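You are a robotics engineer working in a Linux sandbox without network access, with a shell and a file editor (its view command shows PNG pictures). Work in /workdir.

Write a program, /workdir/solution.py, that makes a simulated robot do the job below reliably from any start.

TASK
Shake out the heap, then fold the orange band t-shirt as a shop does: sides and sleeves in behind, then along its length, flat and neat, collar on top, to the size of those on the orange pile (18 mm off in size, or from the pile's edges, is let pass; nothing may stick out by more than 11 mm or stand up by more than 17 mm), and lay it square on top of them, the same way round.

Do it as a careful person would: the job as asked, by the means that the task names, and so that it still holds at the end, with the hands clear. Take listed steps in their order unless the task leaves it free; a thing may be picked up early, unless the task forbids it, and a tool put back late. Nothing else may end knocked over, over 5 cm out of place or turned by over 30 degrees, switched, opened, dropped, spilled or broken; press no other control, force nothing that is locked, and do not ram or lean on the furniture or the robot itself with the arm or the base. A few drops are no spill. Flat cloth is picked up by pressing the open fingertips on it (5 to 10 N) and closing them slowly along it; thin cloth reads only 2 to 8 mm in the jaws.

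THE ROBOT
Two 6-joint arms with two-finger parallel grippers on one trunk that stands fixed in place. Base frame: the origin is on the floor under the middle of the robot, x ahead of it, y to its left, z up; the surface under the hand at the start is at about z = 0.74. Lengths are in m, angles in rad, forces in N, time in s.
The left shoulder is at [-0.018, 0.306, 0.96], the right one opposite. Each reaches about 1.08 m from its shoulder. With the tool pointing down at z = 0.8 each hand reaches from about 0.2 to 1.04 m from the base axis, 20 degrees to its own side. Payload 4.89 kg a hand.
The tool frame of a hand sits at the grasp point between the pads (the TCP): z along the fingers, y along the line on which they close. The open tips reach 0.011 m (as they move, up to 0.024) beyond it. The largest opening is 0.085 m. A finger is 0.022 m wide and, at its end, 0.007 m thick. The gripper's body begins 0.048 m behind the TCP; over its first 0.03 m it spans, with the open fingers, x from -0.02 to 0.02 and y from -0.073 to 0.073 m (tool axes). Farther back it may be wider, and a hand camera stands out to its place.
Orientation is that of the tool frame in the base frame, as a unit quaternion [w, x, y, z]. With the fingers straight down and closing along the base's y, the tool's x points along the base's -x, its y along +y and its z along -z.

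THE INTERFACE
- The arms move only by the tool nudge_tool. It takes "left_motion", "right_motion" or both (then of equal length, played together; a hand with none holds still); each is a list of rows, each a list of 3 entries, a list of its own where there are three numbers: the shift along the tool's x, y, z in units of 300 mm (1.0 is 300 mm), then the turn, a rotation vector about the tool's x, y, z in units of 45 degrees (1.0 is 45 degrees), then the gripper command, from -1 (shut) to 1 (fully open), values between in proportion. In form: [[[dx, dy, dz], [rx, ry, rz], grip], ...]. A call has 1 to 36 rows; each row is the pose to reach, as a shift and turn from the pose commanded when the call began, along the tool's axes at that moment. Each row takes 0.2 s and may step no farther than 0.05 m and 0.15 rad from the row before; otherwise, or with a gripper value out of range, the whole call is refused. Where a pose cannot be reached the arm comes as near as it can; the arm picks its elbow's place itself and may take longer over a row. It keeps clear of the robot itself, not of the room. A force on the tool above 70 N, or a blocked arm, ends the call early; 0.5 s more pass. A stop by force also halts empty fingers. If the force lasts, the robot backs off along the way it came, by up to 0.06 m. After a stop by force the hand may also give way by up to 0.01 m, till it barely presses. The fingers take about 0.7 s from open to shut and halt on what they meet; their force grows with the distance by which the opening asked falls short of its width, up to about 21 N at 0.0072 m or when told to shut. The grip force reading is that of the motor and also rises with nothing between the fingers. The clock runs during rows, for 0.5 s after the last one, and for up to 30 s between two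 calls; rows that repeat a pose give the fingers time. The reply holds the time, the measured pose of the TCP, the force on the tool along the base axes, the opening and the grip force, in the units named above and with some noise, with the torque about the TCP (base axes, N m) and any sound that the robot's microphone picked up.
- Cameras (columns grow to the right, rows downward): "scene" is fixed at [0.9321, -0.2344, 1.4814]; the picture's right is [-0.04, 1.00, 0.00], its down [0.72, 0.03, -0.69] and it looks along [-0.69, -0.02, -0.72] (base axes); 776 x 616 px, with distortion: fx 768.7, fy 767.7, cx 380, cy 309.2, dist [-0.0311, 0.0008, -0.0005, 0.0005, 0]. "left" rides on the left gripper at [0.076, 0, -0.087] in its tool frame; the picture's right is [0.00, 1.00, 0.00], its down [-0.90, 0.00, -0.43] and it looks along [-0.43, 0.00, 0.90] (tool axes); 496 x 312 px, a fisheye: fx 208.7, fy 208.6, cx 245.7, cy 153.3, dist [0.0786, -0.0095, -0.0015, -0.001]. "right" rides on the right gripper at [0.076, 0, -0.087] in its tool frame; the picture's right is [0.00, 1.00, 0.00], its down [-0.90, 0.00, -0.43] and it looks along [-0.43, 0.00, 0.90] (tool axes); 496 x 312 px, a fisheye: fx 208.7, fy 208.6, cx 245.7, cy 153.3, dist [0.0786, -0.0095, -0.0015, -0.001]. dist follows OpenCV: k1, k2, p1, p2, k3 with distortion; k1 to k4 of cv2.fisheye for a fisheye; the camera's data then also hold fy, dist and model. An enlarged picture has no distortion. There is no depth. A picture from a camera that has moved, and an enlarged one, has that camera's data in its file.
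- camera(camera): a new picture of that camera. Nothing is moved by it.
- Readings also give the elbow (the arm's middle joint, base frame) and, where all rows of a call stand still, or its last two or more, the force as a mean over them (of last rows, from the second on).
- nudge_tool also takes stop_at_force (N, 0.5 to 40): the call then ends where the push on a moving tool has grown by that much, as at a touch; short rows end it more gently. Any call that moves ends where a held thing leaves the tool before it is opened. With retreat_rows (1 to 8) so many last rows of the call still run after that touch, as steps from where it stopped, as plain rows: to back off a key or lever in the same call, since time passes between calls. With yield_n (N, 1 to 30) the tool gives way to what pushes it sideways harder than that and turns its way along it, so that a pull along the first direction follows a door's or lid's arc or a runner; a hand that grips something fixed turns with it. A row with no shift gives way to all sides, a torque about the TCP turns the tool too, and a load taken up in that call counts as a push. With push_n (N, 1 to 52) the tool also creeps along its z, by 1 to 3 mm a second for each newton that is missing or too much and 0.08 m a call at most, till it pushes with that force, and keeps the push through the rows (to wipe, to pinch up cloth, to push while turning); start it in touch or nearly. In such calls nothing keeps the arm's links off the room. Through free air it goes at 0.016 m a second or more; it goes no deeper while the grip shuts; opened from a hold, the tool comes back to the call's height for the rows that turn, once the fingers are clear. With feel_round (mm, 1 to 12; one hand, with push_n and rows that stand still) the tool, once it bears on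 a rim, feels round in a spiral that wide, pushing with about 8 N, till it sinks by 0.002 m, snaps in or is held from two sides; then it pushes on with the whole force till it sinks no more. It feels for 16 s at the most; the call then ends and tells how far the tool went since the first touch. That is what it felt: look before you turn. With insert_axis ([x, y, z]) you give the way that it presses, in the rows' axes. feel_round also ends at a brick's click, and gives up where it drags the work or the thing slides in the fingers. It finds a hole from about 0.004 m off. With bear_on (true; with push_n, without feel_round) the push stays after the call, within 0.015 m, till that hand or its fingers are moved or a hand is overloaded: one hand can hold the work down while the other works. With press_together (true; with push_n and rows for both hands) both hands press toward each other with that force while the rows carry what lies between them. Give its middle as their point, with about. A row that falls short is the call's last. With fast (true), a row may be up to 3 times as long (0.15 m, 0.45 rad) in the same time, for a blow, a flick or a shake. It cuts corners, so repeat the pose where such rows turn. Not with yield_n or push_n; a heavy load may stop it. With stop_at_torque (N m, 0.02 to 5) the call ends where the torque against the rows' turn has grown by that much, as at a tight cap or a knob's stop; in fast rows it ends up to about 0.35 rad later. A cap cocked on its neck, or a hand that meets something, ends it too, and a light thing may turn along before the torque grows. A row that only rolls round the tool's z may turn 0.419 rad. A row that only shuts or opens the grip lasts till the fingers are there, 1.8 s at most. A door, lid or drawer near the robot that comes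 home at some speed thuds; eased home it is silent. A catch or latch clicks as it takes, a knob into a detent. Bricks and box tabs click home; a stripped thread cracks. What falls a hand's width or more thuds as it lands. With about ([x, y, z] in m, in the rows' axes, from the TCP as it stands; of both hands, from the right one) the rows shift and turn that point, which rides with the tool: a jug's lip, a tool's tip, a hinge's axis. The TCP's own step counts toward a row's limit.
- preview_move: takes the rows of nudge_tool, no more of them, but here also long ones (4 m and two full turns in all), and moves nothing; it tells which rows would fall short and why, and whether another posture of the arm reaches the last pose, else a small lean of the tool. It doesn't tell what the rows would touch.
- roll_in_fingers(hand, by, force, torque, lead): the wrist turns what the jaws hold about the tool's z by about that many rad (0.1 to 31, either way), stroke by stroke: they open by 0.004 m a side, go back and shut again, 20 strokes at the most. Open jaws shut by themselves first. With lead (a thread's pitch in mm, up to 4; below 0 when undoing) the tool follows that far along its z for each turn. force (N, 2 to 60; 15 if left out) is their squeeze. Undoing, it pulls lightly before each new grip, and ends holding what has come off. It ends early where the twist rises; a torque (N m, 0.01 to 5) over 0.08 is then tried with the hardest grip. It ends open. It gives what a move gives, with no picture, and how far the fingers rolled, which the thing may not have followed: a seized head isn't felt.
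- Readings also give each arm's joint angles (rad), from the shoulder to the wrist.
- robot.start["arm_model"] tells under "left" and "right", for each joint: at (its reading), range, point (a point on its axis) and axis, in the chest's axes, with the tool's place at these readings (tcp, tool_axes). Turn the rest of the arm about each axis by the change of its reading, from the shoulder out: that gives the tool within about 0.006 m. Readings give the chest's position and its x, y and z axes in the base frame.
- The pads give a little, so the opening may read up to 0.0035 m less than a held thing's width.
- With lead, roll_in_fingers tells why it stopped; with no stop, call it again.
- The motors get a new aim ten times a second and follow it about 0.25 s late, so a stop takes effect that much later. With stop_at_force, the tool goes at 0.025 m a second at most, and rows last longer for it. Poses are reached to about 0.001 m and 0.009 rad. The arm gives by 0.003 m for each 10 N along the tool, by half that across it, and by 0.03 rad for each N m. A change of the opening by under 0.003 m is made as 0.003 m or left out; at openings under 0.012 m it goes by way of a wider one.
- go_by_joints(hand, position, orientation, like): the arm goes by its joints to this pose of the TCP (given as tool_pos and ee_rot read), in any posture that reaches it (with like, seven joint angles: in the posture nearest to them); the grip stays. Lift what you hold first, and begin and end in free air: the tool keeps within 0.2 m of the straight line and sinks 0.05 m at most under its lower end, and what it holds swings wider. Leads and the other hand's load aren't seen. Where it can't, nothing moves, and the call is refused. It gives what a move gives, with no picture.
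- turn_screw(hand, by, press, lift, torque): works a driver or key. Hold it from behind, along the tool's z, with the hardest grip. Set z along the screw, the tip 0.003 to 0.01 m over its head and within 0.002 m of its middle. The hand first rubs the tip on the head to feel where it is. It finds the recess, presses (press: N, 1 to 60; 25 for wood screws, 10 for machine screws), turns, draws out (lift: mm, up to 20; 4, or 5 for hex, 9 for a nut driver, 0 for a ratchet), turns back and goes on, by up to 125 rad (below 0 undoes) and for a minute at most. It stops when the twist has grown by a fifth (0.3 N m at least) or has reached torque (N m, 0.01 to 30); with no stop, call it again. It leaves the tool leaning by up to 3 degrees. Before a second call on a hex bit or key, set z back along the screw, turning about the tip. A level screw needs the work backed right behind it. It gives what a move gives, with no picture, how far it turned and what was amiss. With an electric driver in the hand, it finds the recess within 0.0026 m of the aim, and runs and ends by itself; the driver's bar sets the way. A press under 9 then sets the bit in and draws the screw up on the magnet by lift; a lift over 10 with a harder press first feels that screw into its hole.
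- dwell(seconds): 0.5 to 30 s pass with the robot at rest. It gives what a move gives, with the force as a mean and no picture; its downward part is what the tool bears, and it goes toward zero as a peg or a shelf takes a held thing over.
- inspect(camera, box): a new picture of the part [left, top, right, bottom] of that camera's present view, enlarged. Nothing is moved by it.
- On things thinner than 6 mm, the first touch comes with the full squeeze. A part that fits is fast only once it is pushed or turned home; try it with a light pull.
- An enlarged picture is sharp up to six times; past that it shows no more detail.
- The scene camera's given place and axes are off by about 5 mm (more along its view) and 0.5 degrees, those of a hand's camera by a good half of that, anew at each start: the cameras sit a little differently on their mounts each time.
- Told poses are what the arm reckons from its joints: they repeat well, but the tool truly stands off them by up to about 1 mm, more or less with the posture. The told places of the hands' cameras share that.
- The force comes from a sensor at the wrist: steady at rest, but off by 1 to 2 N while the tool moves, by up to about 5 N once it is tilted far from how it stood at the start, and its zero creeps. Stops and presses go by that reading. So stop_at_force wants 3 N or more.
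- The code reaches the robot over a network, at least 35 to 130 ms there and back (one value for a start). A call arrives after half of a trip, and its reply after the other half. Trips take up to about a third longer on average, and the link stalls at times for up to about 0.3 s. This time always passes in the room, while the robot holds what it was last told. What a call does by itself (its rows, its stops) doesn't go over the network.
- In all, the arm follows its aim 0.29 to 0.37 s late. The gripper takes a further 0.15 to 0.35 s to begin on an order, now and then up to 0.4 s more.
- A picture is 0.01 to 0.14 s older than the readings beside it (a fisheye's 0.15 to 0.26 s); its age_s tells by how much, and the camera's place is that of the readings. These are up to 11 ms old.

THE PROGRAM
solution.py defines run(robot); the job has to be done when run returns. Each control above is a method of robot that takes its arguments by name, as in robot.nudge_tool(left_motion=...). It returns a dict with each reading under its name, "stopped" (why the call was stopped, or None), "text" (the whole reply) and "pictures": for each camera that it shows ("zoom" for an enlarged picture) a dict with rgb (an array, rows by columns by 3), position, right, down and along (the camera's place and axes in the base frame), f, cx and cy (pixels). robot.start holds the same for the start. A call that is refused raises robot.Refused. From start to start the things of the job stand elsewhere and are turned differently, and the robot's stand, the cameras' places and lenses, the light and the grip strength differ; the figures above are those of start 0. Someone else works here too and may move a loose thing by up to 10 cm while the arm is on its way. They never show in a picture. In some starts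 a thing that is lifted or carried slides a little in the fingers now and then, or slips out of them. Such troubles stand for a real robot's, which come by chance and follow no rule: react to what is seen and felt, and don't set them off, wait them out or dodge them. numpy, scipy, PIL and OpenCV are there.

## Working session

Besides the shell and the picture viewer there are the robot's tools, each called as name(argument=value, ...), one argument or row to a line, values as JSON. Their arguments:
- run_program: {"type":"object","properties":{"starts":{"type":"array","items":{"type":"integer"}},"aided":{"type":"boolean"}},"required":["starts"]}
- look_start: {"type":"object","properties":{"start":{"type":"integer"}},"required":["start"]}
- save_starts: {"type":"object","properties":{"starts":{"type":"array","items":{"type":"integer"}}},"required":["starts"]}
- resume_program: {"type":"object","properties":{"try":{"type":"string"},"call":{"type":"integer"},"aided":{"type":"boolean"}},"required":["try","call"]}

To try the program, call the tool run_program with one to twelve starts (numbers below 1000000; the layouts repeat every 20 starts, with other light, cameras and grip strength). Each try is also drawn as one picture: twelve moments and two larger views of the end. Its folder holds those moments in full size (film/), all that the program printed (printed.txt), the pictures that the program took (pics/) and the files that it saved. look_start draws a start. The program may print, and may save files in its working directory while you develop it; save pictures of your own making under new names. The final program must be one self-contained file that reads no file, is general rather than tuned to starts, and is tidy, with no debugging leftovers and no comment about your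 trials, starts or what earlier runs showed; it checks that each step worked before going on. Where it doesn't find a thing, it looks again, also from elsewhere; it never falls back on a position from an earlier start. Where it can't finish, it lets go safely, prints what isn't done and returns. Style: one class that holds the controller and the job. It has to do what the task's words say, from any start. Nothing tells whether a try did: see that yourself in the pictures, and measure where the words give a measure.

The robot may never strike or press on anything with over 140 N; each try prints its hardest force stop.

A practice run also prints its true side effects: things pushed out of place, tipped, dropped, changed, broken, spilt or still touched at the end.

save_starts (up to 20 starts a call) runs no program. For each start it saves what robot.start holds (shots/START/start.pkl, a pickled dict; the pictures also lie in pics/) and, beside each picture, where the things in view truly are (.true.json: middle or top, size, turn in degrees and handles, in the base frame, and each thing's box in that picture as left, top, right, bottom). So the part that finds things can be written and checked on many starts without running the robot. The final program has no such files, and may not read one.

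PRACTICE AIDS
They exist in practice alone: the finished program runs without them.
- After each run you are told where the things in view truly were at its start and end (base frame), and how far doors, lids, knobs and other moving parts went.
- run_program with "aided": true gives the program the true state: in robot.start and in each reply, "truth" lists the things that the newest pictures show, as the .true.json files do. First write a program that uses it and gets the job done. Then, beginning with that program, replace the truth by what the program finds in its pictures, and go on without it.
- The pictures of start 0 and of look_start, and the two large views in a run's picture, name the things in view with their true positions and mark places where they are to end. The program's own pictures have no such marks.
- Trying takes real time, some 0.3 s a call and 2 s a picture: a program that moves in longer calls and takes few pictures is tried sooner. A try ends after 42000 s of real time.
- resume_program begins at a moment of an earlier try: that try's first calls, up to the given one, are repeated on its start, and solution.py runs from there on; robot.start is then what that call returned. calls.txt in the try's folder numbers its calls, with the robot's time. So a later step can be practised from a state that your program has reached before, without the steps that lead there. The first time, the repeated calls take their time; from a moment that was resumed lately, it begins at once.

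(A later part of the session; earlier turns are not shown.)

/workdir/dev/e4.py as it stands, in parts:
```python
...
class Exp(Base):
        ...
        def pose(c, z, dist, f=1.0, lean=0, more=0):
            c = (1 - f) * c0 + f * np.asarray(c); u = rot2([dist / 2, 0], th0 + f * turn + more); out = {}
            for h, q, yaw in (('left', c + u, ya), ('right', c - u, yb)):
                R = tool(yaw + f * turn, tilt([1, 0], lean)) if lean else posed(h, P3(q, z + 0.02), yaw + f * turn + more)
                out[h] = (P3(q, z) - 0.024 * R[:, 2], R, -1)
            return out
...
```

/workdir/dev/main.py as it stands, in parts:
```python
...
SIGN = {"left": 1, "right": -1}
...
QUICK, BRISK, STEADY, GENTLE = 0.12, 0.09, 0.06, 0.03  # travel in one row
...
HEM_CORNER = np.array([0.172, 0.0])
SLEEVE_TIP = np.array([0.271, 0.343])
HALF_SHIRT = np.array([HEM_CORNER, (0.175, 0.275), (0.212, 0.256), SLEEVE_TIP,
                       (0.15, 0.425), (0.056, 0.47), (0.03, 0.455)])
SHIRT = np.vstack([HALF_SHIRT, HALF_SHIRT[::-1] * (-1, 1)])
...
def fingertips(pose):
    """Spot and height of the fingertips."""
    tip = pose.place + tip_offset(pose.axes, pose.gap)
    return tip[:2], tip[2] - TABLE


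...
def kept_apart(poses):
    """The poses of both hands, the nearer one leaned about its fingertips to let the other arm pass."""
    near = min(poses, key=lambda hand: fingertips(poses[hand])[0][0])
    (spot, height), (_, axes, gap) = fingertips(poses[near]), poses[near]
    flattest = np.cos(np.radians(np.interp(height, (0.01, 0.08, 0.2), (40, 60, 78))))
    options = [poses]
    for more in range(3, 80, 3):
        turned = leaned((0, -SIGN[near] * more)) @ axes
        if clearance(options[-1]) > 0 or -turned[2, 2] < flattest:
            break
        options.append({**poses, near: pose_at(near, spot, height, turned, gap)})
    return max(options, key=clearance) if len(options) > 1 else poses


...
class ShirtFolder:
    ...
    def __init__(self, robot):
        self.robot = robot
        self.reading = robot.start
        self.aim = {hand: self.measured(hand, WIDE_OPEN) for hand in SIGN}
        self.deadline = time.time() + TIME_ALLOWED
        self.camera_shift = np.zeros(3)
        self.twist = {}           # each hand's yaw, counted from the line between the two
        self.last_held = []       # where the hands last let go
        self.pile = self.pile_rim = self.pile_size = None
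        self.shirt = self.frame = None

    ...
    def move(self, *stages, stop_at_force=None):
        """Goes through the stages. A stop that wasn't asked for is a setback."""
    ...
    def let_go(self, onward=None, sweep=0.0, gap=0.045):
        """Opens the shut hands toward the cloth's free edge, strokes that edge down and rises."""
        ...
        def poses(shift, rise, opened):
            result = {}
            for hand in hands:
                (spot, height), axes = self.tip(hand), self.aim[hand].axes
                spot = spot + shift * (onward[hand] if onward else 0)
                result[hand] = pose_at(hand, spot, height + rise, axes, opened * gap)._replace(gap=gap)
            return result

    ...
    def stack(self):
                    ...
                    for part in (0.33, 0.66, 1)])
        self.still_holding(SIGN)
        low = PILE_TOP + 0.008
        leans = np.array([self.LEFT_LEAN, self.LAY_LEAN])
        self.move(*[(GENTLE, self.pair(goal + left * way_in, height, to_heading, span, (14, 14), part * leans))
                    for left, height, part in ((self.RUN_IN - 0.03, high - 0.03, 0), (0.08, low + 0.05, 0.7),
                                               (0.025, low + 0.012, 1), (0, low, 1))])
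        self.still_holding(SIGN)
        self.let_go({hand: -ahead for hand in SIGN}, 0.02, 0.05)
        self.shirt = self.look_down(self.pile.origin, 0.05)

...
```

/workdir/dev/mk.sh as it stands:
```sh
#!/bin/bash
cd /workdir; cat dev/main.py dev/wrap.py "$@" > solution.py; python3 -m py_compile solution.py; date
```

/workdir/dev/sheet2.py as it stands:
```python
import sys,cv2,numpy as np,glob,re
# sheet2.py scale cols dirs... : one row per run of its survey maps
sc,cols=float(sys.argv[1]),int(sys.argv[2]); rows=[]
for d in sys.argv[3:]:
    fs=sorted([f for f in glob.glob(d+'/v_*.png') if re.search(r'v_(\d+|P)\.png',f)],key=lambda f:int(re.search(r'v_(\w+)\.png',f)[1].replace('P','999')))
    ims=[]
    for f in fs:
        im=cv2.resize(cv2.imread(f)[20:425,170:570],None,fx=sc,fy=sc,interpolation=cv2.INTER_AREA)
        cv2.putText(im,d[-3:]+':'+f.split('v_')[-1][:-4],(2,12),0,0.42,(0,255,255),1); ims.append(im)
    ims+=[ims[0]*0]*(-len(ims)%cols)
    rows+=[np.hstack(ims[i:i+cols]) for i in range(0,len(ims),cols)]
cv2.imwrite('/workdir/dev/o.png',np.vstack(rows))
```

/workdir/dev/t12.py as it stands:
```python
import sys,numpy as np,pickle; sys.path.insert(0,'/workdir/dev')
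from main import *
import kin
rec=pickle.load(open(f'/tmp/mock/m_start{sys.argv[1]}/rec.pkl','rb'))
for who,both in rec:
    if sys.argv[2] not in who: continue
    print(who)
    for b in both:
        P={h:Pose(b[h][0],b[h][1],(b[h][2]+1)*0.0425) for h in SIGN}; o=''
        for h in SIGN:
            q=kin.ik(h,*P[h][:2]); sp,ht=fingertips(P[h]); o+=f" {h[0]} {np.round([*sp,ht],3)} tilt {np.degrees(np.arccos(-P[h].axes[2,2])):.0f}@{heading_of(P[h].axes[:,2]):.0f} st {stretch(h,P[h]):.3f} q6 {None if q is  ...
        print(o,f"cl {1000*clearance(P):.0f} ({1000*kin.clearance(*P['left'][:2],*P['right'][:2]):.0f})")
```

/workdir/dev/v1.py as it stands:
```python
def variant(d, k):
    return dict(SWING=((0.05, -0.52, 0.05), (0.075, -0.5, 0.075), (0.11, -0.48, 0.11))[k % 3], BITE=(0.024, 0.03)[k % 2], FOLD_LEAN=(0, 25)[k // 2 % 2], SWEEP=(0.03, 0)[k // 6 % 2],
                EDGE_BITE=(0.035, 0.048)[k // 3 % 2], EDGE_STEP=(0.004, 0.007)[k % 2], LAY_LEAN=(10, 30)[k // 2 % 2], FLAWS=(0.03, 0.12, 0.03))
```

View /workdir/dev/o.png

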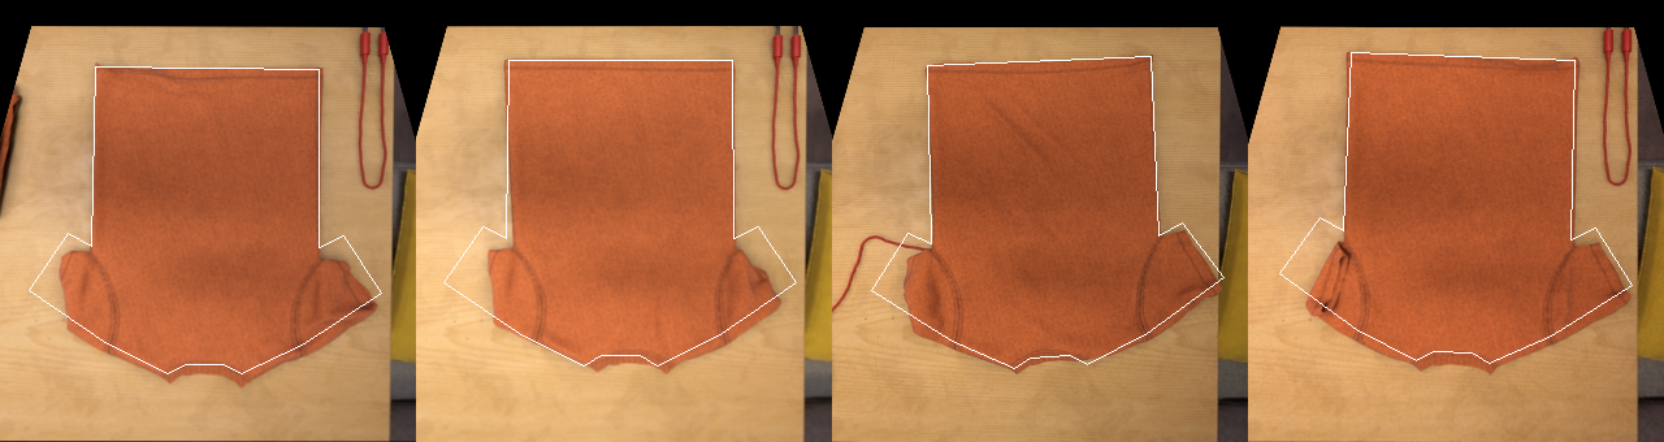

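```bash
cd /workdir && python3 dev/t12.py 320 'hover<look_down' | tail -9;  python3 dev/t12.py 320 'let_go<stack' | tail -3; grep "PREV 4[5-9]" runs/011_start280/log.txt | cut -c1-100
```

```text
hover<look_down
 l [ 0.298 -0.584  0.149] tilt 68@-101 st 0.760 q6 -0.3 r [ 0.325 -0.78   0.149] tilt 60@79 st 0.577 q6 0.1 cl -12 (25)
 l [ 0.328 -0.473  0.16 ] tilt 59@-96 st 0.656 q6 -0.3 r [ 0.347 -0.769  0.186] tilt 53@86 st 0.586 q6 -0.1 cl 4 (15)
 l [ 0.358 -0.361  0.172] tilt 49@-91 st 0.572 q6 -0.3 r [ 0.371 -0.759  0.224] tilt 45@94 st 0.595 q6 -0.2 cl 51 (66)
 l [ 0.387 -0.248  0.186] tilt 40@-86 st 0.509 q6 -0.4 r [ 0.394 -0.749  0.265] tilt 37@101 st 0.604 q6 -0.3 cl 125 (145)
 l [ 0.416 -0.136  0.201] tilt 30@-82 st 0.471 q6 -0.4 r [ 0.419 -0.74   0.307] tilt 28@107 st 0.612 q6 -0.4 cl 211 (232)
 l [ 0.444 -0.023  0.218] tilt 20@-78 st 0.455 q6 -0.4 r [ 0.444 -0.73   0.352] tilt 19@113 st 0.620 q6 -0.6 cl 299 (321)
 l [0.472 0.089 0.238] tilt 10@-74 st 0.458 q6 -0.5 r [ 0.47 -0.72  0.4 ] tilt 9@120 st 0.626 q6 -0.7 cl 374 (412)
 l [0.5  0.2  0.26] tilt nan@93 st 0.474 q6 -0.5 r [ 0.496 -0.709  0.45 ] tilt nan@127 st 0.630 q6 -0.8 cl 394 (499)
 l [ 0.288 -0.623  0.065] tilt 62@-101 st 0.800 q6 -0.4 r [ 0.288 -0.794  0.063] tilt 55@78 st 0.546 q6 0.0 cl -12 (26)
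 l [ 0.288 -0.623  0.072] tilt 62@-101 st 0.800 q6 -0.4 r [ 0.288 -0.794  0.071] tilt 55@78 st 0.545 q6 0.0 cl -15 (25)
 l [ 0.288 -0.623  0.079] tilt 62@-101 st 0.799 q6 -0.4 r [ 0.288 -0.795  0.079] tilt 60@79 st 0.565 q6 0.0 cl -17 (24)
PREV 45 stack<stack 24 every row is in reach
PREV 46 stack<stack 15 every row is in reach
PREV 47 let_go<stack 12 every row is in reach
PREV 48 hover<look_down 8 left hand would fall short: row 1, 2, 3, 4, 5 (row 1: the arm would meet t
PREV 49 oblique<stack 5 every row is in reach/workdir/dev/t12.py:11: RuntimeWarning: invalid value encountered in arccos
  q=kin.ik(h,*P[h][:2]); sp,ht=fingertips(P[h]); o+=f" {h[0]} {np.round([*sp,ht],3)} tilt {np.degrees(np.arccos(-P[h].axes[2,2])):.0f}@{heading_of(P[h].axes[:,2]):.0f} st {stretch(h,P[h]):.3f} q6 {None if q is None else round(q[0][5],1)}"
```

```bash
cd /workdir && python3 - <<'EOF'
s=open('dev/main.py').read()
def rep(a,b):
    global s
    assert s.count(a)==1,(a,s.count(a))
    s=s.replace(a,b)
rep('''    near = min(poses, key=lambda hand: fingertips(poses[hand])[0][0])
''','''    beyond = fingertips(poses["left"])[0][0] - fingertips(poses["right"])[0][0]
    if abs(beyond) < 0.1:
        return poses
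    near = "right" if beyond > 0 else "left"
''')
rep('''SLEEVE_TIP = np.array([0.271, 0.343])
HALF_SHIRT = np.array([HEM_CORNER, (0.175, 0.275), (0.212, 0.256), SLEEVE_TIP,
                       (0.15, 0.425), (0.056, 0.47), (0.03, 0.455)])''','''HALF_SHIRT = np.array([HEM_CORNER, (0.175, 0.278), (0.212, 0.264), (0.269, 0.355),
                       (0.15, 0.436), (0.056, 0.48), (0.03, 0.463)])''')
open('dev/main.py','w').write(s)
EOF
./dev/mk.sh dev/v1.py; python3 dev/mock.py $(seq 320 331) 2>&1;  python3 dev/t12.py 320 'hover<look_down' 2>/dev/null| tail -8|head -3;  python3 dev/t12.py 320 'let_go<stack' | tail -2; python3 dev/t12.py 321 'lay_by_hem' | tail -40; grep -c SLEEVE_TIP dev/main.py
```

```text
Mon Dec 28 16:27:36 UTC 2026
320 t 107.8 .12HffLP []
321 t 128.6 .12HHffLP []
322 t 123.0 .122HffLP []
323 t 124.0 .12HHffLP []
324 t 110.0 .12HffLP []
325 t 126.4 .12HHffLP []
326 t 123.0 .122HffLP []
327 t 129.0 .12HHffLP []
328 t 108.8 .12HffLP []
329 t 125.0 .12HHffLP []
330 t 124.6 .122HffLP []
331 t 126.4 .12HHffLP []
 l [ 0.293 -0.584  0.149] tilt 62@-102 st 0.758 q6 -0.4 r [ 0.32  -0.78   0.149] tilt 17@54 st 0.414 q6 0.2 cl -15 (26)
 l [ 0.324 -0.473  0.16 ] tilt 54@-97 st 0.661 q6 -0.4 r [ 0.345 -0.77   0.19 ] tilt 15@61 st 0.441 q6 0.0 cl 2 (14)
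 l [ 0.354 -0.361  0.172] tilt 45@-92 st 0.581 q6 -0.4 r [ 0.369 -0.759  0.232] tilt 13@67 st 0.470 q6 -0.1 cl 44 (62)
 l [ 0.283 -0.623  0.052] tilt 62@-102 st 0.801 q6 -0.4 r [ 0.283 -0.795  0.052] tilt 17@54 st 0.374 q6 0.1 cl -11 (26)
 l [ 0.283 -0.623  0.079] tilt 62@-102 st 0.798 q6 -0.4 r [ 0.283 -0.795  0.079] tilt 17@54 st 0.383 q6 0.1 cl -21 (20)
 l [ 0.575 -0.068  0.487] tilt 2@-54 st 0.791 q6 -0.5 r [ 0.713 -0.337  0.487] tilt nan@-150 st 0.762 q6 -2.1 cl 157 (179)
 l [ 0.54  -0.101  0.52 ] tilt 4@-47 st 0.804 q6 -0.2 r [ 0.74  -0.339  0.52 ] tilt nan@-146 st 0.804 q6 -2.3 cl 141 (174)
hang<lay_by_hem
 l [ 0.534 -0.094  0.52 ] tilt 3@-47 st 0.800 q6 -0.2 r [ 0.746 -0.346  0.52 ] tilt 1@3 st 0.805 q6 -2.4 cl 142 (180)
 l [ 0.529 -0.087  0.52 ] tilt 3@-47 st 0.796 q6 -0.2 r [ 0.751 -0.353  0.52 ] tilt 1@3 st 0.805 q6 -2.4 cl 142 (181)
lay_by_hem<wrapped
 l [ 0.515 -0.108  0.515] tilt 5@-107 st 0.798 q6 -0.0 r [ 0.78  -0.312  0.515] tilt 6@-19 st 0.806 q6 -2.4 cl 113 (153)
 l [ 0.502 -0.128  0.51 ] tilt 10@-115 st 0.793 q6 0.2 r [ 0.808 -0.272  0.51 ] tilt 12@-19 st 0.808 q6 -2.4 cl 82 (126)
 l [ 0.5   -0.165  0.504] tilt 25@-99 st 0.747 q6 0.4 r [ 0.824 -0.236  0.504] tilt 21@14 st 0.768 q6 -2.4 cl 96 (126)
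 l [ 0.501 -0.2    0.5  ] tilt 40@-90 st 0.688 q6 0.7 r [ 0.839 -0.2    0.5  ] tilt 34@27 st 0.728 q6 -2.4 cl 96 (103)
 l [ 0.501 -0.245  0.497] tilt 46@-90 st 0.688 q6 0.8 r [ 0.839 -0.244  0.498] tilt 34@27 st 0.715 q6 -2.5 cl 87 (104)
 l [ 0.501 -0.29   0.495] tilt 51@-90 st 0.692 q6 0.9 r [ 0.839 -0.289  0.496] tilt 35@27 st 0.705 q6 -2.5 cl 79 (106)
 l [ 0.501 -0.334  0.492] tilt 57@-90 st 0.701 q6 1.0 r [ 0.839 -0.333  0.493] tilt 36@27 st 0.697 q6 -2.5 cl 71 (108)
 l [ 0.501 -0.379  0.49 ] tilt 63@-90 st 0.715 q6 1.1 r [ 0.839 -0.378  0.491] tilt 37@27 st 0.692 q6 -2.5 cl 64 (110)
 l [ 0.501 -0.423  0.488] tilt 69@-90 st 0.737 q6 1.2 r [ 0.839 -0.422  0.489] tilt 38@27 st 0.690 q6 -2.5 cl 59 (113)
 l [ 0.501 -0.467  0.487] tilt 74@-90 st 0.764 q6 1.3 r [ 0.839 -0.466  0.487] tilt 39@27 st 0.690 q6 -2.5 cl 56 (111)
 l [ 0.501 -0.511  0.485] tilt 80@-90 st 0.798 q6 1.4 r [ 0.839 -0.511  0.485] tilt 40@27 st 0.693 q6 -2.5 cl 55 (108)
 l [ 0.501 -0.481  0.451] tilt 75@-90 st 0.764 q6 1.3 r [ 0.839 -0.481  0.451] tilt 38@27 st 0.678 q6 -2.5 cl 65 (118)
 l [ 0.501 -0.452  0.417] tilt 70@-90 st 0.734 q6 1.2 r [ 0.839 -0.45   0.417] tilt 35@28 st 0.665 q6 -2.6 cl 76 (124)
 l [ 0.501 -0.422  0.384] tilt 65@-90 st 0.705 q6 1.1 r [ 0.839 -0.42   0.384] tilt 33@28 st 0.655 q6 -2.6 cl 84 (126)
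 l [ 0.501 -0.391  0.35 ] tilt 60@-90 st 0.680 q6 1.1 r [ 0.839 -0.39   0.35 ] tilt 30@29 st 0.646 q6 -2.6 cl 94 (129)
 l [ 0.501 -0.361  0.316] tilt 55@-90 st 0.657 q6 1.0 r [ 0.839 -0.36   0.317] tilt 27@28 st 0.640 q6 -2.6 cl 105 (131)
 l [ 0.501 -0.331  0.283] tilt 50@-90 st 0.636 q6 0.9 r [ 0.839 -0.33   0.283] tilt 25@28 st 0.636 q6 -2.6 cl 115 (134)
 l [ 0.501 -0.3    0.25 ] tilt 45@-90 st 0.617 q6 0.9 r [ 0.839 -0.3    0.25 ] tilt 22@27 st 0.636 q6 -2.7 cl 126 (138)
 l [ 0.501 -0.267  0.215] tilt 39@-90 st 0.601 q6 0.8 r [ 0.839 -0.266  0.216] tilt 19@28 st 0.641 q6 -2.7 cl 128 (143)
 l [ 0.501 -0.234  0.181] tilt 33@-90 st 0.588 q6 0.7 r [ 0.839 -0.233  0.181] tilt 16@29 st 0.650 q6 -2.7 cl 126 (143)
 l [ 0.501 -0.201  0.146] tilt 26@-90 st 0.576 q6 0.7 r [ 0.839 -0.2    0.147] tilt 13@31 st 0.662 q6 -2.7 cl 118 (141)
 l [ 0.501 -0.167  0.112] tilt 20@-90 st 0.565 q6 0.7 r [ 0.839 -0.166  0.113] tilt 10@31 st 0.677 q6 -2.8 cl 104 (139)
 l [ 0.501 -0.134  0.078] tilt 14@-90 st 0.555 q6 0.6 r [ 0.839 -0.133  0.079] tilt 7@30 st 0.695 q6 -2.8 cl 87 (139)
 l [ 0.501 -0.1    0.045] tilt 8@-90 st 0.546 q6 0.6 r [ 0.839 -0.1    0.045] tilt 4@27 st 0.716 q6 -2.8 cl 68 (122)
 l [ 0.501 -0.08   0.032] tilt 5@-90 st 0.539 q6 0.6 r [ 0.839 -0.08   0.032] tilt 3@28 st 0.729 q6 -2.8 cl 59 (113)
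 l [ 0.501 -0.06   0.019] tilt 3@-90 st 0.532 q6 0.6 r [ 0.839 -0.06   0.019] tilt 1@28 st 0.744 q6 -2.8 cl 49 (103)
 l [ 0.501 -0.04   0.006] tilt nan@-117 st 0.525 q6 0.6 r [ 0.839 -0.04   0.006] tilt nan@-14 st 0.758 q6 -2.8 cl 38 (92)
let_go<lay_by_hem
 l [ 0.501 -0.04   0.009] tilt nan@-117 st 0.525 q6 0.6 r [ 0.839 -0.04   0.009] tilt nan@-14 st 0.758 q6 -2.8 cl 38 (92)
 l [ 0.501 -0.033  0.01 ] tilt nan@-117 st 0.521 q6 0.6 r [ 0.839 -0.033  0.01 ] tilt nan@-14 st 0.761 q6 -2.8 cl 38 (93)
 l [ 0.501 -0.024  0.009] tilt nan@-117 st 0.514 q6 0.6 r [ 0.839 -0.024  0.009] tilt nan@-14 st 0.766 q6 -2.8 cl 38 (95)
 l [ 0.501 -0.017  0.008] tilt nan@-117 st 0.509 q6 0.6 r [ 0.839 -0.017  0.008] tilt nan@-14 st 0.769 q6 -2.8 cl 39 (96)
 l [ 0.501 -0.009  0.009] tilt nan@-117 st 0.503 q6 0.6 r [ 0.839 -0.009  0.009] tilt nan@-14 st 0.772 q6 -2.8 cl 39 (97)
 l [ 0.501 -0.009  0.036] tilt nan@-117 st 0.507 q6 0.6 r [ 0.839 -0.009  0.036] tilt nan@-14 st 0.775 q6 -2.8 cl 34 (95)
0/workdir/dev/t12.py:11: RuntimeWarning: invalid value encountered in arccos
  q=kin.ik(h,*P[h][:2]); sp,ht=fingertips(P[h]); o+=f" {h[0]} {np.round([*sp,ht],3)} tilt {np.degrees(np.arccos(-P[h].axes[2,2])):.0f}@{heading_of(P[h].axes[:,2]):.0f} st {stretch(h,P[h]):.3f} q6 {None if q is None else round(q[0][5],1)}"
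```

```bash
cd /workdir && python3 - <<'EOF'
s=open('dev/main.py').read()
def rep(a,b):
    global s
    assert s.count(a)==1,(a,s.count(a))
    s=s.replace(a,b)
rep('''        self.let_go({hand: -ahead for hand in SIGN}, 0.02, 0.05)
''','''        self.let_go({hand: -ahead for hand in SIGN}, 0.005, 0.05)
        self.move((STEADY, {hand: pose._replace(place=pose.place + (0.07, 0.01, 0.06)) for hand, pose in self.aim.items()}))
''')
rep("self.pile_rim = self.pile_size = None","self.pile_rim = self.pile_size = None")
open('dev/main.py','w').write(s)
EOF
./dev/mk.sh dev/v1.py; python3 dev/mock.py 320 321 2>&1
```

```text
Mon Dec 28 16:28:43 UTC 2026
320 t 108.4 .12HffLP []
321 t 129.2 .12HHffLP ["nudg stack<stack(2) ['left row 1 would fall short [ 0.4  -0.57  0.91] None;would fall short: clearance -1.000 row 1']\n"]
```

run_program(
  starts=[320,321,322,323,324,325,326,327,328,329,330,331],
  aided=true,
)

```text
start 320: the program ran to its end; ended at 185 s after 96 calls; force stops 0; side effects: none; picture: runs/012_start320/film.png
truly, at the start (base frame, m): orange band t-shirt middle [0.519, -0.33, 0.775], its own corners (two of the hem, then the upper outer ends) [[0.438, -0.325, 0.742], [0.514, -0.307, 0.741], [0.536, -0.428, 0.741], [0.458, -0.257, 0.743]], the middle of its top edge [0.61, -0.382, 0.741], 17% lying open; folded orange t-shirt middle [0.42, -0.708, 0.771], turned -90.0 degrees; folded orange t-shirt middle [0.429, -0.705, 0.75], turned -93.0 degrees; red patch lead middle [0.45, 0.046, 0.743]; yellow patch plug middle [0.657, -0.781, 0.747], turned -101.0 degrees; red patch plug middle [0.317, 0.031, 0.747], turned -100.0 degrees; red patch plug middle [0.317, 0.059, 0.747], turned -134.0 degrees; yellow patch plug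 middle [0.657, -0.809, 0.747], turned -167.0 degrees; blue patch lead middle [0.451, -0.865, 0.743]; green patch plug middle [0.657, -0.846, 0.747], turned -127.0 degrees; green patch plug middle [0.657, -0.874, 0.747], turned -100.0 degrees
truly, at the end (base frame, m): orange band t-shirt middle [0.405, -0.692, 0.793], its own corners (two of the hem, then the upper outer ends) [[0.499, -0.601, 0.787], [0.536, -0.758, 0.791], [0.446, -0.683, 0.801], [0.448, -0.66, 0.793]], the middle of its top edge [0.532, -0.715, 0.788], 28% lying open; folded orange t-shirt middle [0.42, -0.708, 0.771], turned -90.0 degrees; folded orange t-shirt middle [0.429, -0.705, 0.75], turned -93.0 degrees; red patch lead middle [0.45, 0.046, 0.743]; red patch plug middle [0.317, 0.059, 0.747], turned -134.0 degrees; red patch plug middle [0.317, 0.031, 0.747], turned -100.0 degrees; blue patch lead middle [0.451, -0.865, 0.743]; yellow patch plug middle [0.657, -0.781, 0.747], turned -101.0 degrees; blue patch plug middle [0.317, -0.879, 0.747], turned -100.0 degrees; yellow patch plug middle [0.657, -0.809, 0.747], turned -167.0 degrees; green patch plug middle [0.657, -0.846, 0.747], turned -127.0 degrees; green patch plug middle [0.657, -0.874, 0.747], turned -100.0 degrees

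start 321: the program ran to its end; ended at 146 s after 76 calls; force stops 0; side effects: none; picture: runs/012_start321/film.png
truly, at the start (base frame, m): orange band t-shirt middle [0.502, -0.35, 0.775], its own corners (two of the hem, then the upper outer ends) [[0.582, -0.354, 0.742], [0.506, -0.373, 0.741], [0.485, -0.252, 0.741], [0.562, -0.423, 0.743]], the middle of its top edge [0.41, -0.297, 0.741], 17% lying open; folded orange t-shirt middle [0.45, -0.665, 0.771], turned -83.0 degrees; folded orange t-shirt middle [0.462, -0.655, 0.75], turned -86.0 degrees; red patch plug middle [0.317, 0.031, 0.747], turned -100.0 degrees; red patch plug middle [0.317, 0.059, 0.747], turned -134.0 degrees; red patch lead middle [0.45, 0.046, 0.743]; yellow patch plug middle [0.657, -0.781, 0.747], turned -101.0 degrees; yellow patch plug middle [0.657, -0.809, 0.747], turned -167.0 degrees
truly, at the end (base frame, m): orange band t-shirt middle [0.446, -0.656, 0.793], its own corners (two of the hem, then the upper outer ends) [[0.565, -0.568, 0.787], [0.573, -0.691, 0.793], [0.465, -0.623, 0.799], [0.453, -0.678, 0.787]], the middle of its top edge [0.575, -0.647, 0.789], 28% lying open; folded orange t-shirt middle [0.454, -0.673, 0.771], turned -86.0 degrees; folded orange t-shirt middle [0.465, -0.662, 0.75], turned -88.0 degrees; red patch lead middle [0.45, 0.046, 0.743]; red patch plug middle [0.317, 0.059, 0.747], turned -134.0 degrees; red patch plug middle [0.317, 0.031, 0.747], turned -100.0 degrees; yellow patch plug middle [0.657, -0.781, 0.747], turned -101.0 degrees; blue patch lead middle [0.451, -0.865, 0.743]; yellow patch plug middle [0.657, -0.809, 0.747], turned -167.0 degrees; blue patch plug middle [0.317, -0.851, 0.747],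 turned -116.0 degrees; blue patch plug middle [0.317, -0.879, 0.747], turned -100.0 degrees; green patch plug middle [0.657, -0.846, 0.747], turned -127.0 degrees

start 322: the program ran to its end; ended at 269 s after 170 calls; force stops 0; side effects: none; picture: runs/012_start322/film.png
truly, at the start (base frame, m): orange band t-shirt middle [0.519, -0.33, 0.775], its own corners (two of the hem, then the upper outer ends) [[0.438, -0.325, 0.742], [0.514, -0.307, 0.741], [0.536, -0.428, 0.741], [0.458, -0.257, 0.743]], the middle of its top edge [0.61, -0.382, 0.741], 17% lying open; folded orange t-shirt middle [0.438, -0.624, 0.771], turned -90.0 degrees; red patch lead middle [0.45, 0.046, 0.743]; folded orange t-shirt middle [0.447, -0.621, 0.75], turned -93.0 degrees; red patch plug middle [0.317, 0.031, 0.747], turned -100.0 degrees; red patch plug middle [0.317, 0.059, 0.747], turned -134.0 degrees
truly, at the end (base frame, m): orange band t-shirt middle [0.437, -0.61, 0.793], its own corners (two of the hem, then the upper outer ends) [[0.552, -0.538, 0.785], [0.549, -0.68, 0.791], [0.446, -0.594, 0.794], [0.485, -0.573, 0.802]], the middle of its top edge [0.564, -0.622, 0.785], 29% lying open; red patch lead middle [0.45, 0.046, 0.743]; red patch plug middle [0.317, 0.059, 0.747], turned -134.0 degrees; red patch plug middle [0.317, 0.031, 0.747], turned -100.0 degrees
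Setback: a hand could not go all the way
Setback: the shirt was not found
Setback: the shirt was not found
Setback: the shirt was not found
Setback: the shirt was not found
Setback: the shirt was not found
Setback: the shirt was not found
Setback: the shirt was not found
Setback: the shirt was not found
Setback: the shirt was not found
Setback: the shirt was not found
Setback: the shirt was not found
The shirt is not folded on the pile.

start 323: the program ran to its end; ended at 266 s after 170 calls; force stops 0; side effects: none; picture: runs/012_start323/film.png
truly, at the start (base frame, m): orange band t-shirt middle [0.518, -0.33, 0.775], its own corners (two of the hem, then the upper outer ends) [[0.438, -0.326, 0.742], [0.514, -0.307, 0.741], [0.536, -0.428, 0.741], [0.458, -0.257, 0.743]], the middle of its top edge [0.61, -0.383, 0.741], 17% lying open; folded orange t-shirt middle [0.45, -0.651, 0.771], turned -73.0 degrees; folded orange t-shirt middle [0.459, -0.638, 0.75], turned -75.0 degrees; red patch lead middle [0.45, 0.045, 0.743]; blue patch plug middle [0.317, -0.851, 0.747], turned -116.0 degrees; blue patch lead middle [0.45, -0.865, 0.743]; red patch plug middle [0.317, 0.031, 0.747], turned -100.0 degrees; blue patch plug middle [0.317, -0.879, 0.747], turned -100.0 degrees; red patch plug middle [0.317, 0.059, 0.747], turned -134.0 degrees; yellow patch plug middle [0.657, -0.781, 0.747], turned -101.0 degrees; yellow patch plug middle [0.657, -0.809, 0.747], turned -167.0 degrees; green patch plug middle [0.657, -0.846, 0.747], turned -127.0 degrees
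truly, at the end (base frame, m): orange band t-shirt middle [0.449, -0.647, 0.796], its own corners (two of the hem, then the upper outer ends) [[0.532, -0.564, 0.783], [0.56, -0.665, 0.79], [0.493, -0.617, 0.799], [0.48, -0.651, 0.786]], the middle of its top edge [0.577, -0.604, 0.78], 28% lying open; red patch lead middle [0.45, 0.045, 0.743]; red patch plug middle [0.317, 0.059, 0.747], turned -134.0 degrees; red patch plug middle [0.317, 0.031, 0.747], turned -100.0 degrees
Setback: a hand could not go all the way
Setback: the shirt was not found
Setback: the shirt was not found
Setback: the shirt was not found
Setback: the shirt was not found
Setback: the shirt was not found
Setback: the shirt was not found
Setback: the shirt was not found
Setback: the shirt was not found
Setback: the shirt was not found
Setback: the shirt was not found
Setback: the shirt was not found
The shirt is not folded on the pile.

start 324: the program ran to its end; ended at 221 s after 160 calls; force stops 0; side effects: none; picture: runs/012_start324/film.png
truly, at the start (base frame, m): orange band t-shirt middle [0.502, -0.35, 0.775], its own corners (two of the hem, then the upper outer ends) [[0.582, -0.354, 0.742], [0.506, -0.373, 0.741], [0.485, -0.252, 0.741], [0.562, -0.423, 0.743]], the middle of its top edge [0.41, -0.297, 0.741], 17% lying open; red patch lead middle [0.45, 0.046, 0.743]; folded orange t-shirt middle [0.48, -0.649, 0.771], turned -79.0 degrees; folded orange t-shirt middle [0.491, -0.637, 0.75], turned -81.0 degrees; red patch plug middle [0.317, 0.031, 0.747], turned -100.0 degrees; red patch plug middle [0.317, 0.059, 0.747], turned -134.0 degrees
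truly, at the end (base frame, m): orange band t-shirt middle [0.473, -0.643, 0.792], its own corners (two of the hem, then the upper outer ends) [[0.569, -0.5, 0.773], [0.609, -0.697, 0.795], [0.506, -0.609, 0.79], [0.477, -0.652, 0.793]], the middle of its top edge [0.592, -0.62, 0.79], 30% lying open; red patch lead middle [0.45, 0.046, 0.743]; red patch plug middle [0.317, 0.059, 0.747], turned -134.0 degrees; red patch plug middle [0.317, 0.031, 0.747], turned -100.0 degrees
Setback: a hand could not go all the way
Setback: the shirt was not found
Setback: the shirt was not found
Setback: the shirt was not found
Setback: the shirt was not found
Setback: the shirt was not found
Setback: the shirt was not found
Setback: the shirt was not found
Setback: the shirt was not found
Setback: the shirt was not found
Setback: the shirt was not found
Setback: the shirt was not found
The shirt is not folded on the pile.

start 325: the program ran to its end; ended at 258 s after 170 calls; force stops 0; side effects: none; picture: runs/012_start325/film.png
truly, at the start (base frame, m): orange band t-shirt middle [0.502, -0.35, 0.775], its own corners (two of the hem, then the upper outer ends) [[0.582, -0.354, 0.742], [0.506, -0.373, 0.741], [0.485, -0.252, 0.741], [0.562, -0.423, 0.743]], the middle of its top edge [0.41, -0.297, 0.741], 17% lying open; folded orange t-shirt middle [0.482, -0.614, 0.771], turned -102.0 degrees; folded orange t-shirt middle [0.492, -0.617, 0.75], turned -104.0 degrees; red patch lead middle [0.45, 0.046, 0.743]; red patch plug middle [0.317, 0.031, 0.747], turned -100.0 degrees; red patch plug middle [0.317, 0.059, 0.747], turned -134.0 degrees; blue patch plug middle [0.317, -0.851, 0.747], turned -116.0 degrees; blue patch lead middle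 [0.451, -0.865, 0.743]; blue patch plug middle [0.317, -0.879, 0.747], turned -100.0 degrees
truly, at the end (base frame, m): orange band t-shirt middle [0.464, -0.584, 0.792], its own corners (two of the hem, then the upper outer ends) [[0.597, -0.503, 0.747], [0.56, -0.639, 0.806], [0.444, -0.584, 0.787], [0.487, -0.587, 0.787]], the middle of its top edge [0.585, -0.586, 0.787], 26% lying open; red patch lead middle [0.45, 0.046, 0.743]; red patch plug middle [0.317, 0.059, 0.747], turned -134.0 degrees; red patch plug middle [0.317, 0.031, 0.747], turned -100.0 degrees
Setback: a hand could not go all the way
Setback: the shirt was not found
Setback: the shirt was not found
Setback: the shirt was not found
Setback: the shirt was not found
Setback: the shirt was not found
Setback: the shirt was not found
Setback: the shirt was not found
Setback: the shirt was not found
Setback: the shirt was not found
Setback: the shirt was not found
Setback: the shirt was not found
The shirt is not folded on the pile.

start 326: the program ran to its end; ended at 170 s after 86 calls; force stops 0; side effects: none; picture: runs/012_start326/film.png
truly, at the start (base frame, m): orange band t-shirt middle [0.501, -0.35, 0.775], its own corners (two of the hem, then the upper outer ends) [[0.582, -0.354, 0.742], [0.506, -0.373, 0.741], [0.484, -0.252, 0.741], [0.562, -0.423, 0.743]], the middle of its top edge [0.41, -0.297, 0.741], 17% lying open; folded orange t-shirt middle [0.476, -0.624, 0.771], turned -110.0 degrees; folded orange t-shirt middle [0.486, -0.622, 0.75], turned -112.0 degrees; red patch lead middle [0.45, 0.045, 0.743]; blue patch lead middle [0.45, -0.865, 0.743]; red patch plug middle [0.317, 0.031, 0.747], turned -100.0 degrees; yellow patch plug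 middle [0.657, -0.781, 0.747], turned -101.0 degrees; red patch plug middle [0.317, 0.059, 0.747], turned -134.0 degrees; blue patch plug middle [0.317, -0.851, 0.747], turned -116.0 degrees; yellow patch plug middle [0.657, -0.809, 0.747], turned -167.0 degrees; blue patch plug middle [0.317, -0.879, 0.747], turned -100.0 degrees; green patch plug middle [0.657, -0.846, 0.747], turned -127.0 degrees; green patch plug middle [0.657, -0.874, 0.747], turned -100.0 degrees
truly, at the end (base frame, m): orange band t-shirt middle [0.469, -0.587, 0.79], its own corners (two of the hem, then the upper outer ends) [[0.575, -0.504, 0.742], [0.549, -0.637, 0.792], [0.519, -0.6, 0.806], [0.482, -0.595, 0.792]], the middle of its top edge [0.602, -0.605, 0.775], 28% lying open; folded orange t-shirt middle [0.481, -0.629, 0.75], turned -112.0 degrees; folded orange t-shirt middle [0.458, -0.645, 0.771], turned -109.0 degrees; red patch lead middle [0.45, 0.045, 0.743]; red patch plug middle [0.317, 0.059, 0.747], turned -134.0 degrees; red patch plug middle [0.317, 0.031, 0.747], turned -100.0 degrees; yellow patch plug middle [0.657, -0.781, 0.747], turned -101.0 degrees; yellow patch plug middle [0.657, -0.809, 0.747], turned -167.0 degrees; blue patch lead middle [0.45, -0.865, 0.743]

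start 327: the program ran to its end; ended at 250 s after 170 calls; force stops 0; side effects: none; picture: runs/012_start327/film.png
truly, at the start (base frame, m): orange band t-shirt middle [0.502, -0.35, 0.775], its own corners (two of the hem, then the upper outer ends) [[0.582, -0.354, 0.742], [0.506, -0.373, 0.741], [0.485, -0.252, 0.741], [0.562, -0.423, 0.743]], the middle of its top edge [0.41, -0.297, 0.741], 17% lying open; red patch lead middle [0.45, 0.046, 0.743]; folded orange t-shirt middle [0.44, -0.639, 0.771], turned -86.0 degrees; folded orange t-shirt middle [0.451, -0.631, 0.75], turned -88.0 degrees; red patch plug middle [0.317, 0.031, 0.747], turned -100.0 degrees; red patch plug middle [0.317, 0.059, 0.747], turned -134.0 degrees
truly, at the end (base frame, m): orange band t-shirt middle [0.424, -0.631, 0.793], its own corners (two of the hem, then the upper outer ends) [[0.54, -0.536, 0.794], [0.554, -0.673, 0.8], [0.451, -0.594, 0.795], [0.432, -0.644, 0.786]], the middle of its top edge [0.546, -0.635, 0.793], 28% lying open; red patch lead middle [0.45, 0.046, 0.743]; red patch plug middle [0.317, 0.059, 0.747], turned -137.0 degrees; red patch plug middle [0.317, 0.031, 0.747], turned -102.0 degrees
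Setback: a hand could not go all the way
Setback: the shirt was not found
Setback: the shirt was not found
Setback: the shirt was not found
Setback: the shirt was not found
Setback: the shirt was not found
Setback: the shirt was not found
Setback: the shirt was not found
Setback: the shirt was not found
Setback: the shirt was not found
Setback: the shirt was not found
Setback: the shirt was not found
The shirt is not folded on the pile.

start 328: the program ran to its end; ended at 117 s after 59 calls; force stops 0; side effects: none; picture: runs/012_start328/film.png
truly, at the start (base frame, m): orange band t-shirt middle [0.502, -0.35, 0.775], its own corners (two of the hem, then the upper outer ends) [[0.582, -0.354, 0.742], [0.506, -0.373, 0.741], [0.485, -0.252, 0.741], [0.562, -0.423, 0.743]], the middle of its top edge [0.41, -0.297, 0.741], 17% lying open; folded orange t-shirt middle [0.446, -0.633, 0.771], turned -106.0 degrees; folded orange t-shirt middle [0.456, -0.634, 0.75], turned -108.0 degrees; red patch lead middle [0.45, 0.046, 0.743]; red patch plug middle [0.317, 0.031, 0.747], turned -100.0 degrees; red patch plug middle [0.317, 0.059, 0.747], turned -134.0 degrees; blue patch lead middle [0.451, -0.865, 0.743]; yellow patch plug middle [0.657, -0.781, 0.747], turned -101.0 degrees
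truly, at the end (base frame, m): orange band t-shirt middle [0.735, -0.25, 0.746], its own corners (two of the hem, then the upper outer ends) [[0.489, -0.384, 0.744], [0.551, -0.037, 0.743], [0.873, -0.02, 0.742], [0.768, -0.531, 0.749]], the middle of its top edge [0.726, -0.256, 0.746], 70% lying open; red patch lead middle [0.45, 0.046, 0.743]; red patch plug middle [0.317, 0.059, 0.747], turned -134.0 degrees; red patch plug middle [0.317, 0.031, 0.747], turned -100.0 degrees

start 329: the program ran to its end; ended at 165 s after 86 calls; force stops 0; side effects: none; picture: runs/012_start329/film.png
truly, at the start (base frame, m): orange band t-shirt middle [0.502, -0.35, 0.775], its own corners (two of the hem, then the upper outer ends) [[0.582, -0.354, 0.742], [0.506, -0.373, 0.741], [0.485, -0.252, 0.741], [0.562, -0.423, 0.743]], the middle of its top edge [0.41, -0.297, 0.741], 17% lying open; red patch lead middle [0.45, 0.046, 0.743]; red patch plug middle [0.317, 0.031, 0.747], turned -100.0 degrees; red patch plug middle [0.317, 0.059, 0.747], turned -134.0 degrees; folded orange t-shirt middle [0.429, -0.683, 0.771], turned -96.0 degrees; folded orange t-shirt middle [0.438, -0.685, 0.75], turned -98.0 degrees
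truly, at the end (base frame, m): orange band t-shirt middle [0.427, -0.669, 0.796], its own corners (two of the hem, then the upper outer ends) [[0.528, -0.591, 0.782], [0.521, -0.718, 0.789], [0.473, -0.675, 0.806], [0.463, -0.658, 0.804]], the middle of its top edge [0.559, -0.706, 0.774], 28% lying open; folded orange t-shirt middle [0.428, -0.684, 0.771], turned -96.0 degrees; folded orange t-shirt middle [0.437, -0.686, 0.75], turned -98.0 degrees; red patch lead middle [0.45, 0.046, 0.743]; red patch plug middle [0.317, 0.059, 0.747], turned -134.0 degrees; red patch plug middle [0.317, 0.031, 0.747], turned -100.0 degrees; blue patch plug middle [0.317, -0.851, 0.747], turned -116.0 degrees; blue patch lead middle [0.451, -0.865, 0.743]; yellow patch plug middle [0.657, -0.781, 0.747], turned -101.0 degrees; yellow patch plug middle [0.657, -0.809, 0.747], turned -167.0 degrees; green patch plug middle [0.657, -0.846, 0.747], turned -127.0 degrees

start 330: the program ran to its end; ended at 159 s after 86 calls; force stops 0; side effects: none; picture: runs/012_start330/film.png
truly, at the start (base frame, m): orange band t-shirt middle [0.502, -0.35, 0.775], its own corners (two of the hem, then the upper outer ends) [[0.582, -0.354, 0.742], [0.506, -0.373, 0.741], [0.485, -0.252, 0.741], [0.562, -0.423, 0.743]], the middle of its top edge [0.41, -0.297, 0.741], 17% lying open; folded orange t-shirt middle [0.463, -0.645, 0.771], turned -95.0 degrees; folded orange t-shirt middle [0.473, -0.646, 0.75], turned -98.0 degrees; red patch lead middle [0.45, 0.046, 0.743]; yellow patch plug middle [0.657, -0.781, 0.747], turned -101.0 degrees; blue patch lead middle [0.451, -0.865, 0.743]; red patch plug middle [0.317, 0.031, 0.747], turned -100.0 degrees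; yellow patch plug middle [0.657, -0.809, 0.747], turned -167.0 degrees; red patch plug middle [0.317, 0.059, 0.747], turned -134.0 degrees; blue patch plug middle [0.317, -0.851, 0.747], turned -116.0 degrees; green patch plug middle [0.657, -0.846, 0.747], turned -127.0 degrees; blue patch plug middle [0.317, -0.879, 0.747], turned -100.0 degrees; green patch plug middle [0.657, -0.874, 0.747], turned -100.0 degrees
truly, at the end (base frame, m): orange band t-shirt middle [0.449, -0.629, 0.793], its own corners (two of the hem, then the upper outer ends) [[0.578, -0.554, 0.786], [0.559, -0.683, 0.787], [0.458, -0.604, 0.797], [0.463, -0.646, 0.792]], the middle of its top edge [0.569, -0.645, 0.783], 28% lying open; folded orange t-shirt middle [0.463, -0.645, 0.771], turned -95.0 degrees; folded orange t-shirt middle [0.472, -0.647, 0.75], turned -97.0 degrees; red patch lead middle [0.45, 0.046, 0.743]; red patch plug middle [0.317, 0.059, 0.747], turned -134.0 degrees; red patch plug middle [0.317, 0.031, 0.747], turned -100.0 degrees; yellow patch plug middle [0.657, -0.781, 0.747], turned -101.0 degrees; yellow patch plug middle [0.657, -0.809, 0.747], turned -167.0 degrees; blue patch lead middle [0.451, -0.865, 0.743]; blue patch plug middle [0.317, -0.851, 0.747], turned -116.0 degrees; green patch plug middle [0.657, -0.846, 0.747], turned -127.0 degrees

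start 331: the program ran to its end; ended at 148 s after 76 calls; force stops 0; side effects: none; picture: runs/012_start331/film.png
truly, at the start (base frame, m): orange band t-shirt middle [0.519, -0.33, 0.775], its own corners (two of the hem, then the upper outer ends) [[0.438, -0.325, 0.742], [0.514, -0.307, 0.741], [0.536, -0.428, 0.741], [0.458, -0.257, 0.743]], the middle of its top edge [0.61, -0.382, 0.741], 17% lying open; folded orange t-shirt middle [0.449, -0.678, 0.771], turned -90.0 degrees; folded orange t-shirt middle [0.458, -0.675, 0.75], turned -93.0 degrees; yellow patch plug middle [0.657, -0.781, 0.747], turned -101.0 degrees; red patch lead middle [0.45, 0.046, 0.743]; yellow patch plug middle [0.657, -0.809, 0.747], turned -167.0 degrees; red patch plug middle [0.317, 0.031, 0.747], turned -100.0 degrees; green patch plug middle [0.657, -0.846, 0.747], turned -127.0 degrees; red patch plug middle [0.317, 0.059, 0.747], turned -134.0 degrees; blue patch lead middle [0.451, -0.865, 0.743]; green patch plug middle [0.657, -0.874, 0.747], turned -100.0 degrees; yellow patch lead middle [0.791, -0.794, 0.743]
truly, at the end (base frame, m): orange band t-shirt middle [0.427, -0.654, 0.792], its own corners (two of the hem, then the upper outer ends) [[0.553, -0.547, 0.755], [0.531, -0.7, 0.797], [0.421, -0.627, 0.792], [0.436, -0.675, 0.793]], the middle of its top edge [0.549, -0.648, 0.783], 27% lying open; folded orange t-shirt middle [0.443, -0.683, 0.771], turned -89.0 degrees; folded orange t-shirt middle [0.457, -0.676, 0.75], turned -93.0 degrees; red patch lead middle [0.45, 0.046, 0.743]; red patch plug middle [0.317, 0.059, 0.747], turned -134.0 degrees; red patch plug middle [0.317, 0.031, 0.747], turned -100.0 degrees; yellow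 patch plug middle [0.657, -0.781, 0.747], turned -101.0 degrees; blue patch lead middle [0.451, -0.865, 0.743]; blue patch plug middle [0.317, -0.851, 0.747], turned -116.0 degrees; yellow patch plug middle [0.657, -0.809, 0.747], turned -167.0 degrees; blue patch plug middle [0.317, -0.879, 0.747], turned -100.0 degrees; green patch plug middle [0.657, -0.846, 0.747], turned -127.0 degrees
```

```bash
cd /workdir && python3 dev/sheet2.py 0.45 10 runs/012_start32[0-9] runs/012_start33[01]; for k in $(seq 320 331); do echo $k $(grep -c . runs/012_start$k/log.txt) $(grep "^#" runs/012_start$k/log.txt | tail -1 | cut -c1-30); grep -h "    hem\|CHECK\|RESULT\|    !" runs/012_start$k/log.txt | grep -v "stopped\|force" | cut -c1-200; done
```

```text
320 120 #96 [6743] t=184.4 insp pictur
    hem [ 0.553 -0.223] 349 down [175.0, 153.0, 1000.0]
    hem [ 0.684 -0.019] 270 down [53.0, 65.0, 3.0]
    hem [ 0.672 -0.024] 270 down [24.0, 51.0, 8.0]
    RESULT [[103, -118], [-91, -107], [-62, 130], [143, 54]] top 0.042 neck [ -7. 112.]
321 96 #76 [6020] t=145.7 insp pictur
    hem [ 0.483 -0.194] 347 UP [108.0, 82.0, 14.0]
    hem [ 0.68  -0.015] 270 down [13.0, 24.0, 12.0]
    ! ['left hand out of reach, approached as far as the arm can: row 2 (row 2: joint 3 at its end (1 is at the shoulder); short by 0.012 m and 0.0 rad)']
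    RESULT [[111, -100], [-96, -104], [-73, 121], [126, 107]] top 0.037 neck [ 17. 123.]
322 201 #170 [7080] t=268.9 insp pictu
    hem [ 0.524 -0.196] 349 down [147.0, 121.0, 1000.0]
    hem [ 0.67  -0.017] 269 down [13.0, 83.0, 14.0]
    ! ['left hand out of reach, approached as far as the arm can: row 2 (row 2: joint 3 at its end (1 is at the shoulder); short by 0.018 m and 0.0 rad)']
323 201 #170 [7016] t=265.4 insp pictu
    hem [ 0.547 -0.205] 347 down [156.0, 132.0, 1000.0]
    hem [ 0.688 -0.017] 269 down [30.0, 40.0, 17.0]
    ! ['left hand out of reach, approached as far as the arm can: row 2 (row 2: joint 3 at its end (1 is at the shoulder); short by 0.047 m and 0.0 rad)']
324 190 #160 [6060] t=220.4 insp pictu
    hem [ 0.483 -0.194] 345 UP [103.0, 77.0, 11.0]
    hem [ 0.654 -0.016] 274 down [19.0, 35.0, 13.0]
    CHECK FAILED the folded shirt is not the size of the pile
    ! ['left hand out of reach, approached as far as the arm can: row 2 (row 2: joint 3 at its end (1 is at the shoulder); short by 0.032 m and 0.0 rad)']
325 202 #170 [7068] t=258.3 insp pictu
    hem [ 0.501 -0.173] 344 UP [114.0, 93.0, 21.0]
    hem [ 0.693 -0.009] 267 down [21.0, 74.0, 21.0]
    CHECK FAILED the folded shirt is not the size of the pile
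    ! ['left hand out of reach, approached as far as the arm can: row 2 (row 2: joint 3 at its end (1 is at the shoulder); short by 0.019 m and 0.0 rad)']
326 108 #86 [6536] t=169.9 insp pictur
    hem [ 0.518 -0.18 ] 341 down [133.0, 111.0, 15.0]
    hem [ 0.667 -0.013] 271 down [29.0, 73.0, 7.0]
    ! ['left hand out of reach, approached as far as the arm can: row 2 (row 2: joint 3 at its end (1 is at the shoulder); short by 0.012 m and 0.0 rad)']
    RESULT [[-66, -99], [0, 135], [204, 40], [129, -97]] top 0.046 neck [ 85. 123.]
327 201 #170 [7105] t=250.3 insp pictu
    hem [ 0.491 -0.193] 342 UP [116.0, 90.0, 12.0]
    hem [ 0.665 -0.021] 271 down [16.0, 27.0, 17.0]
    ! ['left hand out of reach, approached as far as the arm can: row 2 (row 2: joint 3 at its end (1 is at the shoulder); short by 0.024 m and 0.0 rad)']
328 73 #59 [4655] t=116.8 insp pictur
    hem [ 0.518 -0.202] 349 down [147.0, 122.0, 1000.0]
329 107 #86 [6763] t=164.4 insp pictur
    hem [ 0.502 -0.173] 343 down [129.0, 106.0, 21.0]
    hem [ 0.662 -0.014] 272 down [30.0, 73.0, 5.0]
    RESULT [[102, -88], [-95, -106], [-63, 147], [110, 110]] top 0.045 neck [ -8. 133.]
330 109 #86 [6538] t=159.3 insp pictur
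    hem [ 0.514 -0.168] 342 down [127.0, 104.0, 20.0]
    hem [ 0.673 -0.024] 272 down [14.0, 34.0, 13.0]
    CHECK FAILED the folded shirt is not the size of the pile
    ! ['left hand out of reach, approached as far as the arm can: row 2 (row 2: joint 3 at its end (1 is at the shoulder); short by 0.009 m and 0.0 rad)']
    RESULT [[104, -111], [-101, -117], [-63, 111], [130, 92]] top 0.039 neck [  9. 106.]
331 97 #76 [6085] t=148.1 insp pictur
    hem [ 0.494 -0.201] 346 UP [113.0, 85.0, 14.0]
    hem [ 0.681 -0.012] 269 down [18.0, 40.0, 18.0]
    CHECK FAILED the folded shirt is not the size of the pile
    ! ['left hand out of reach, approached as far as the arm can: row 2 (row 2: joint 3 at its end (1 is at the shoulder); short by 0.012 m and 0.0 rad)']
    RESULT [[113, -107], [-89, -113], [-40, 110], [159, 98]] top 0.036 neck [ 33. 107.]
```

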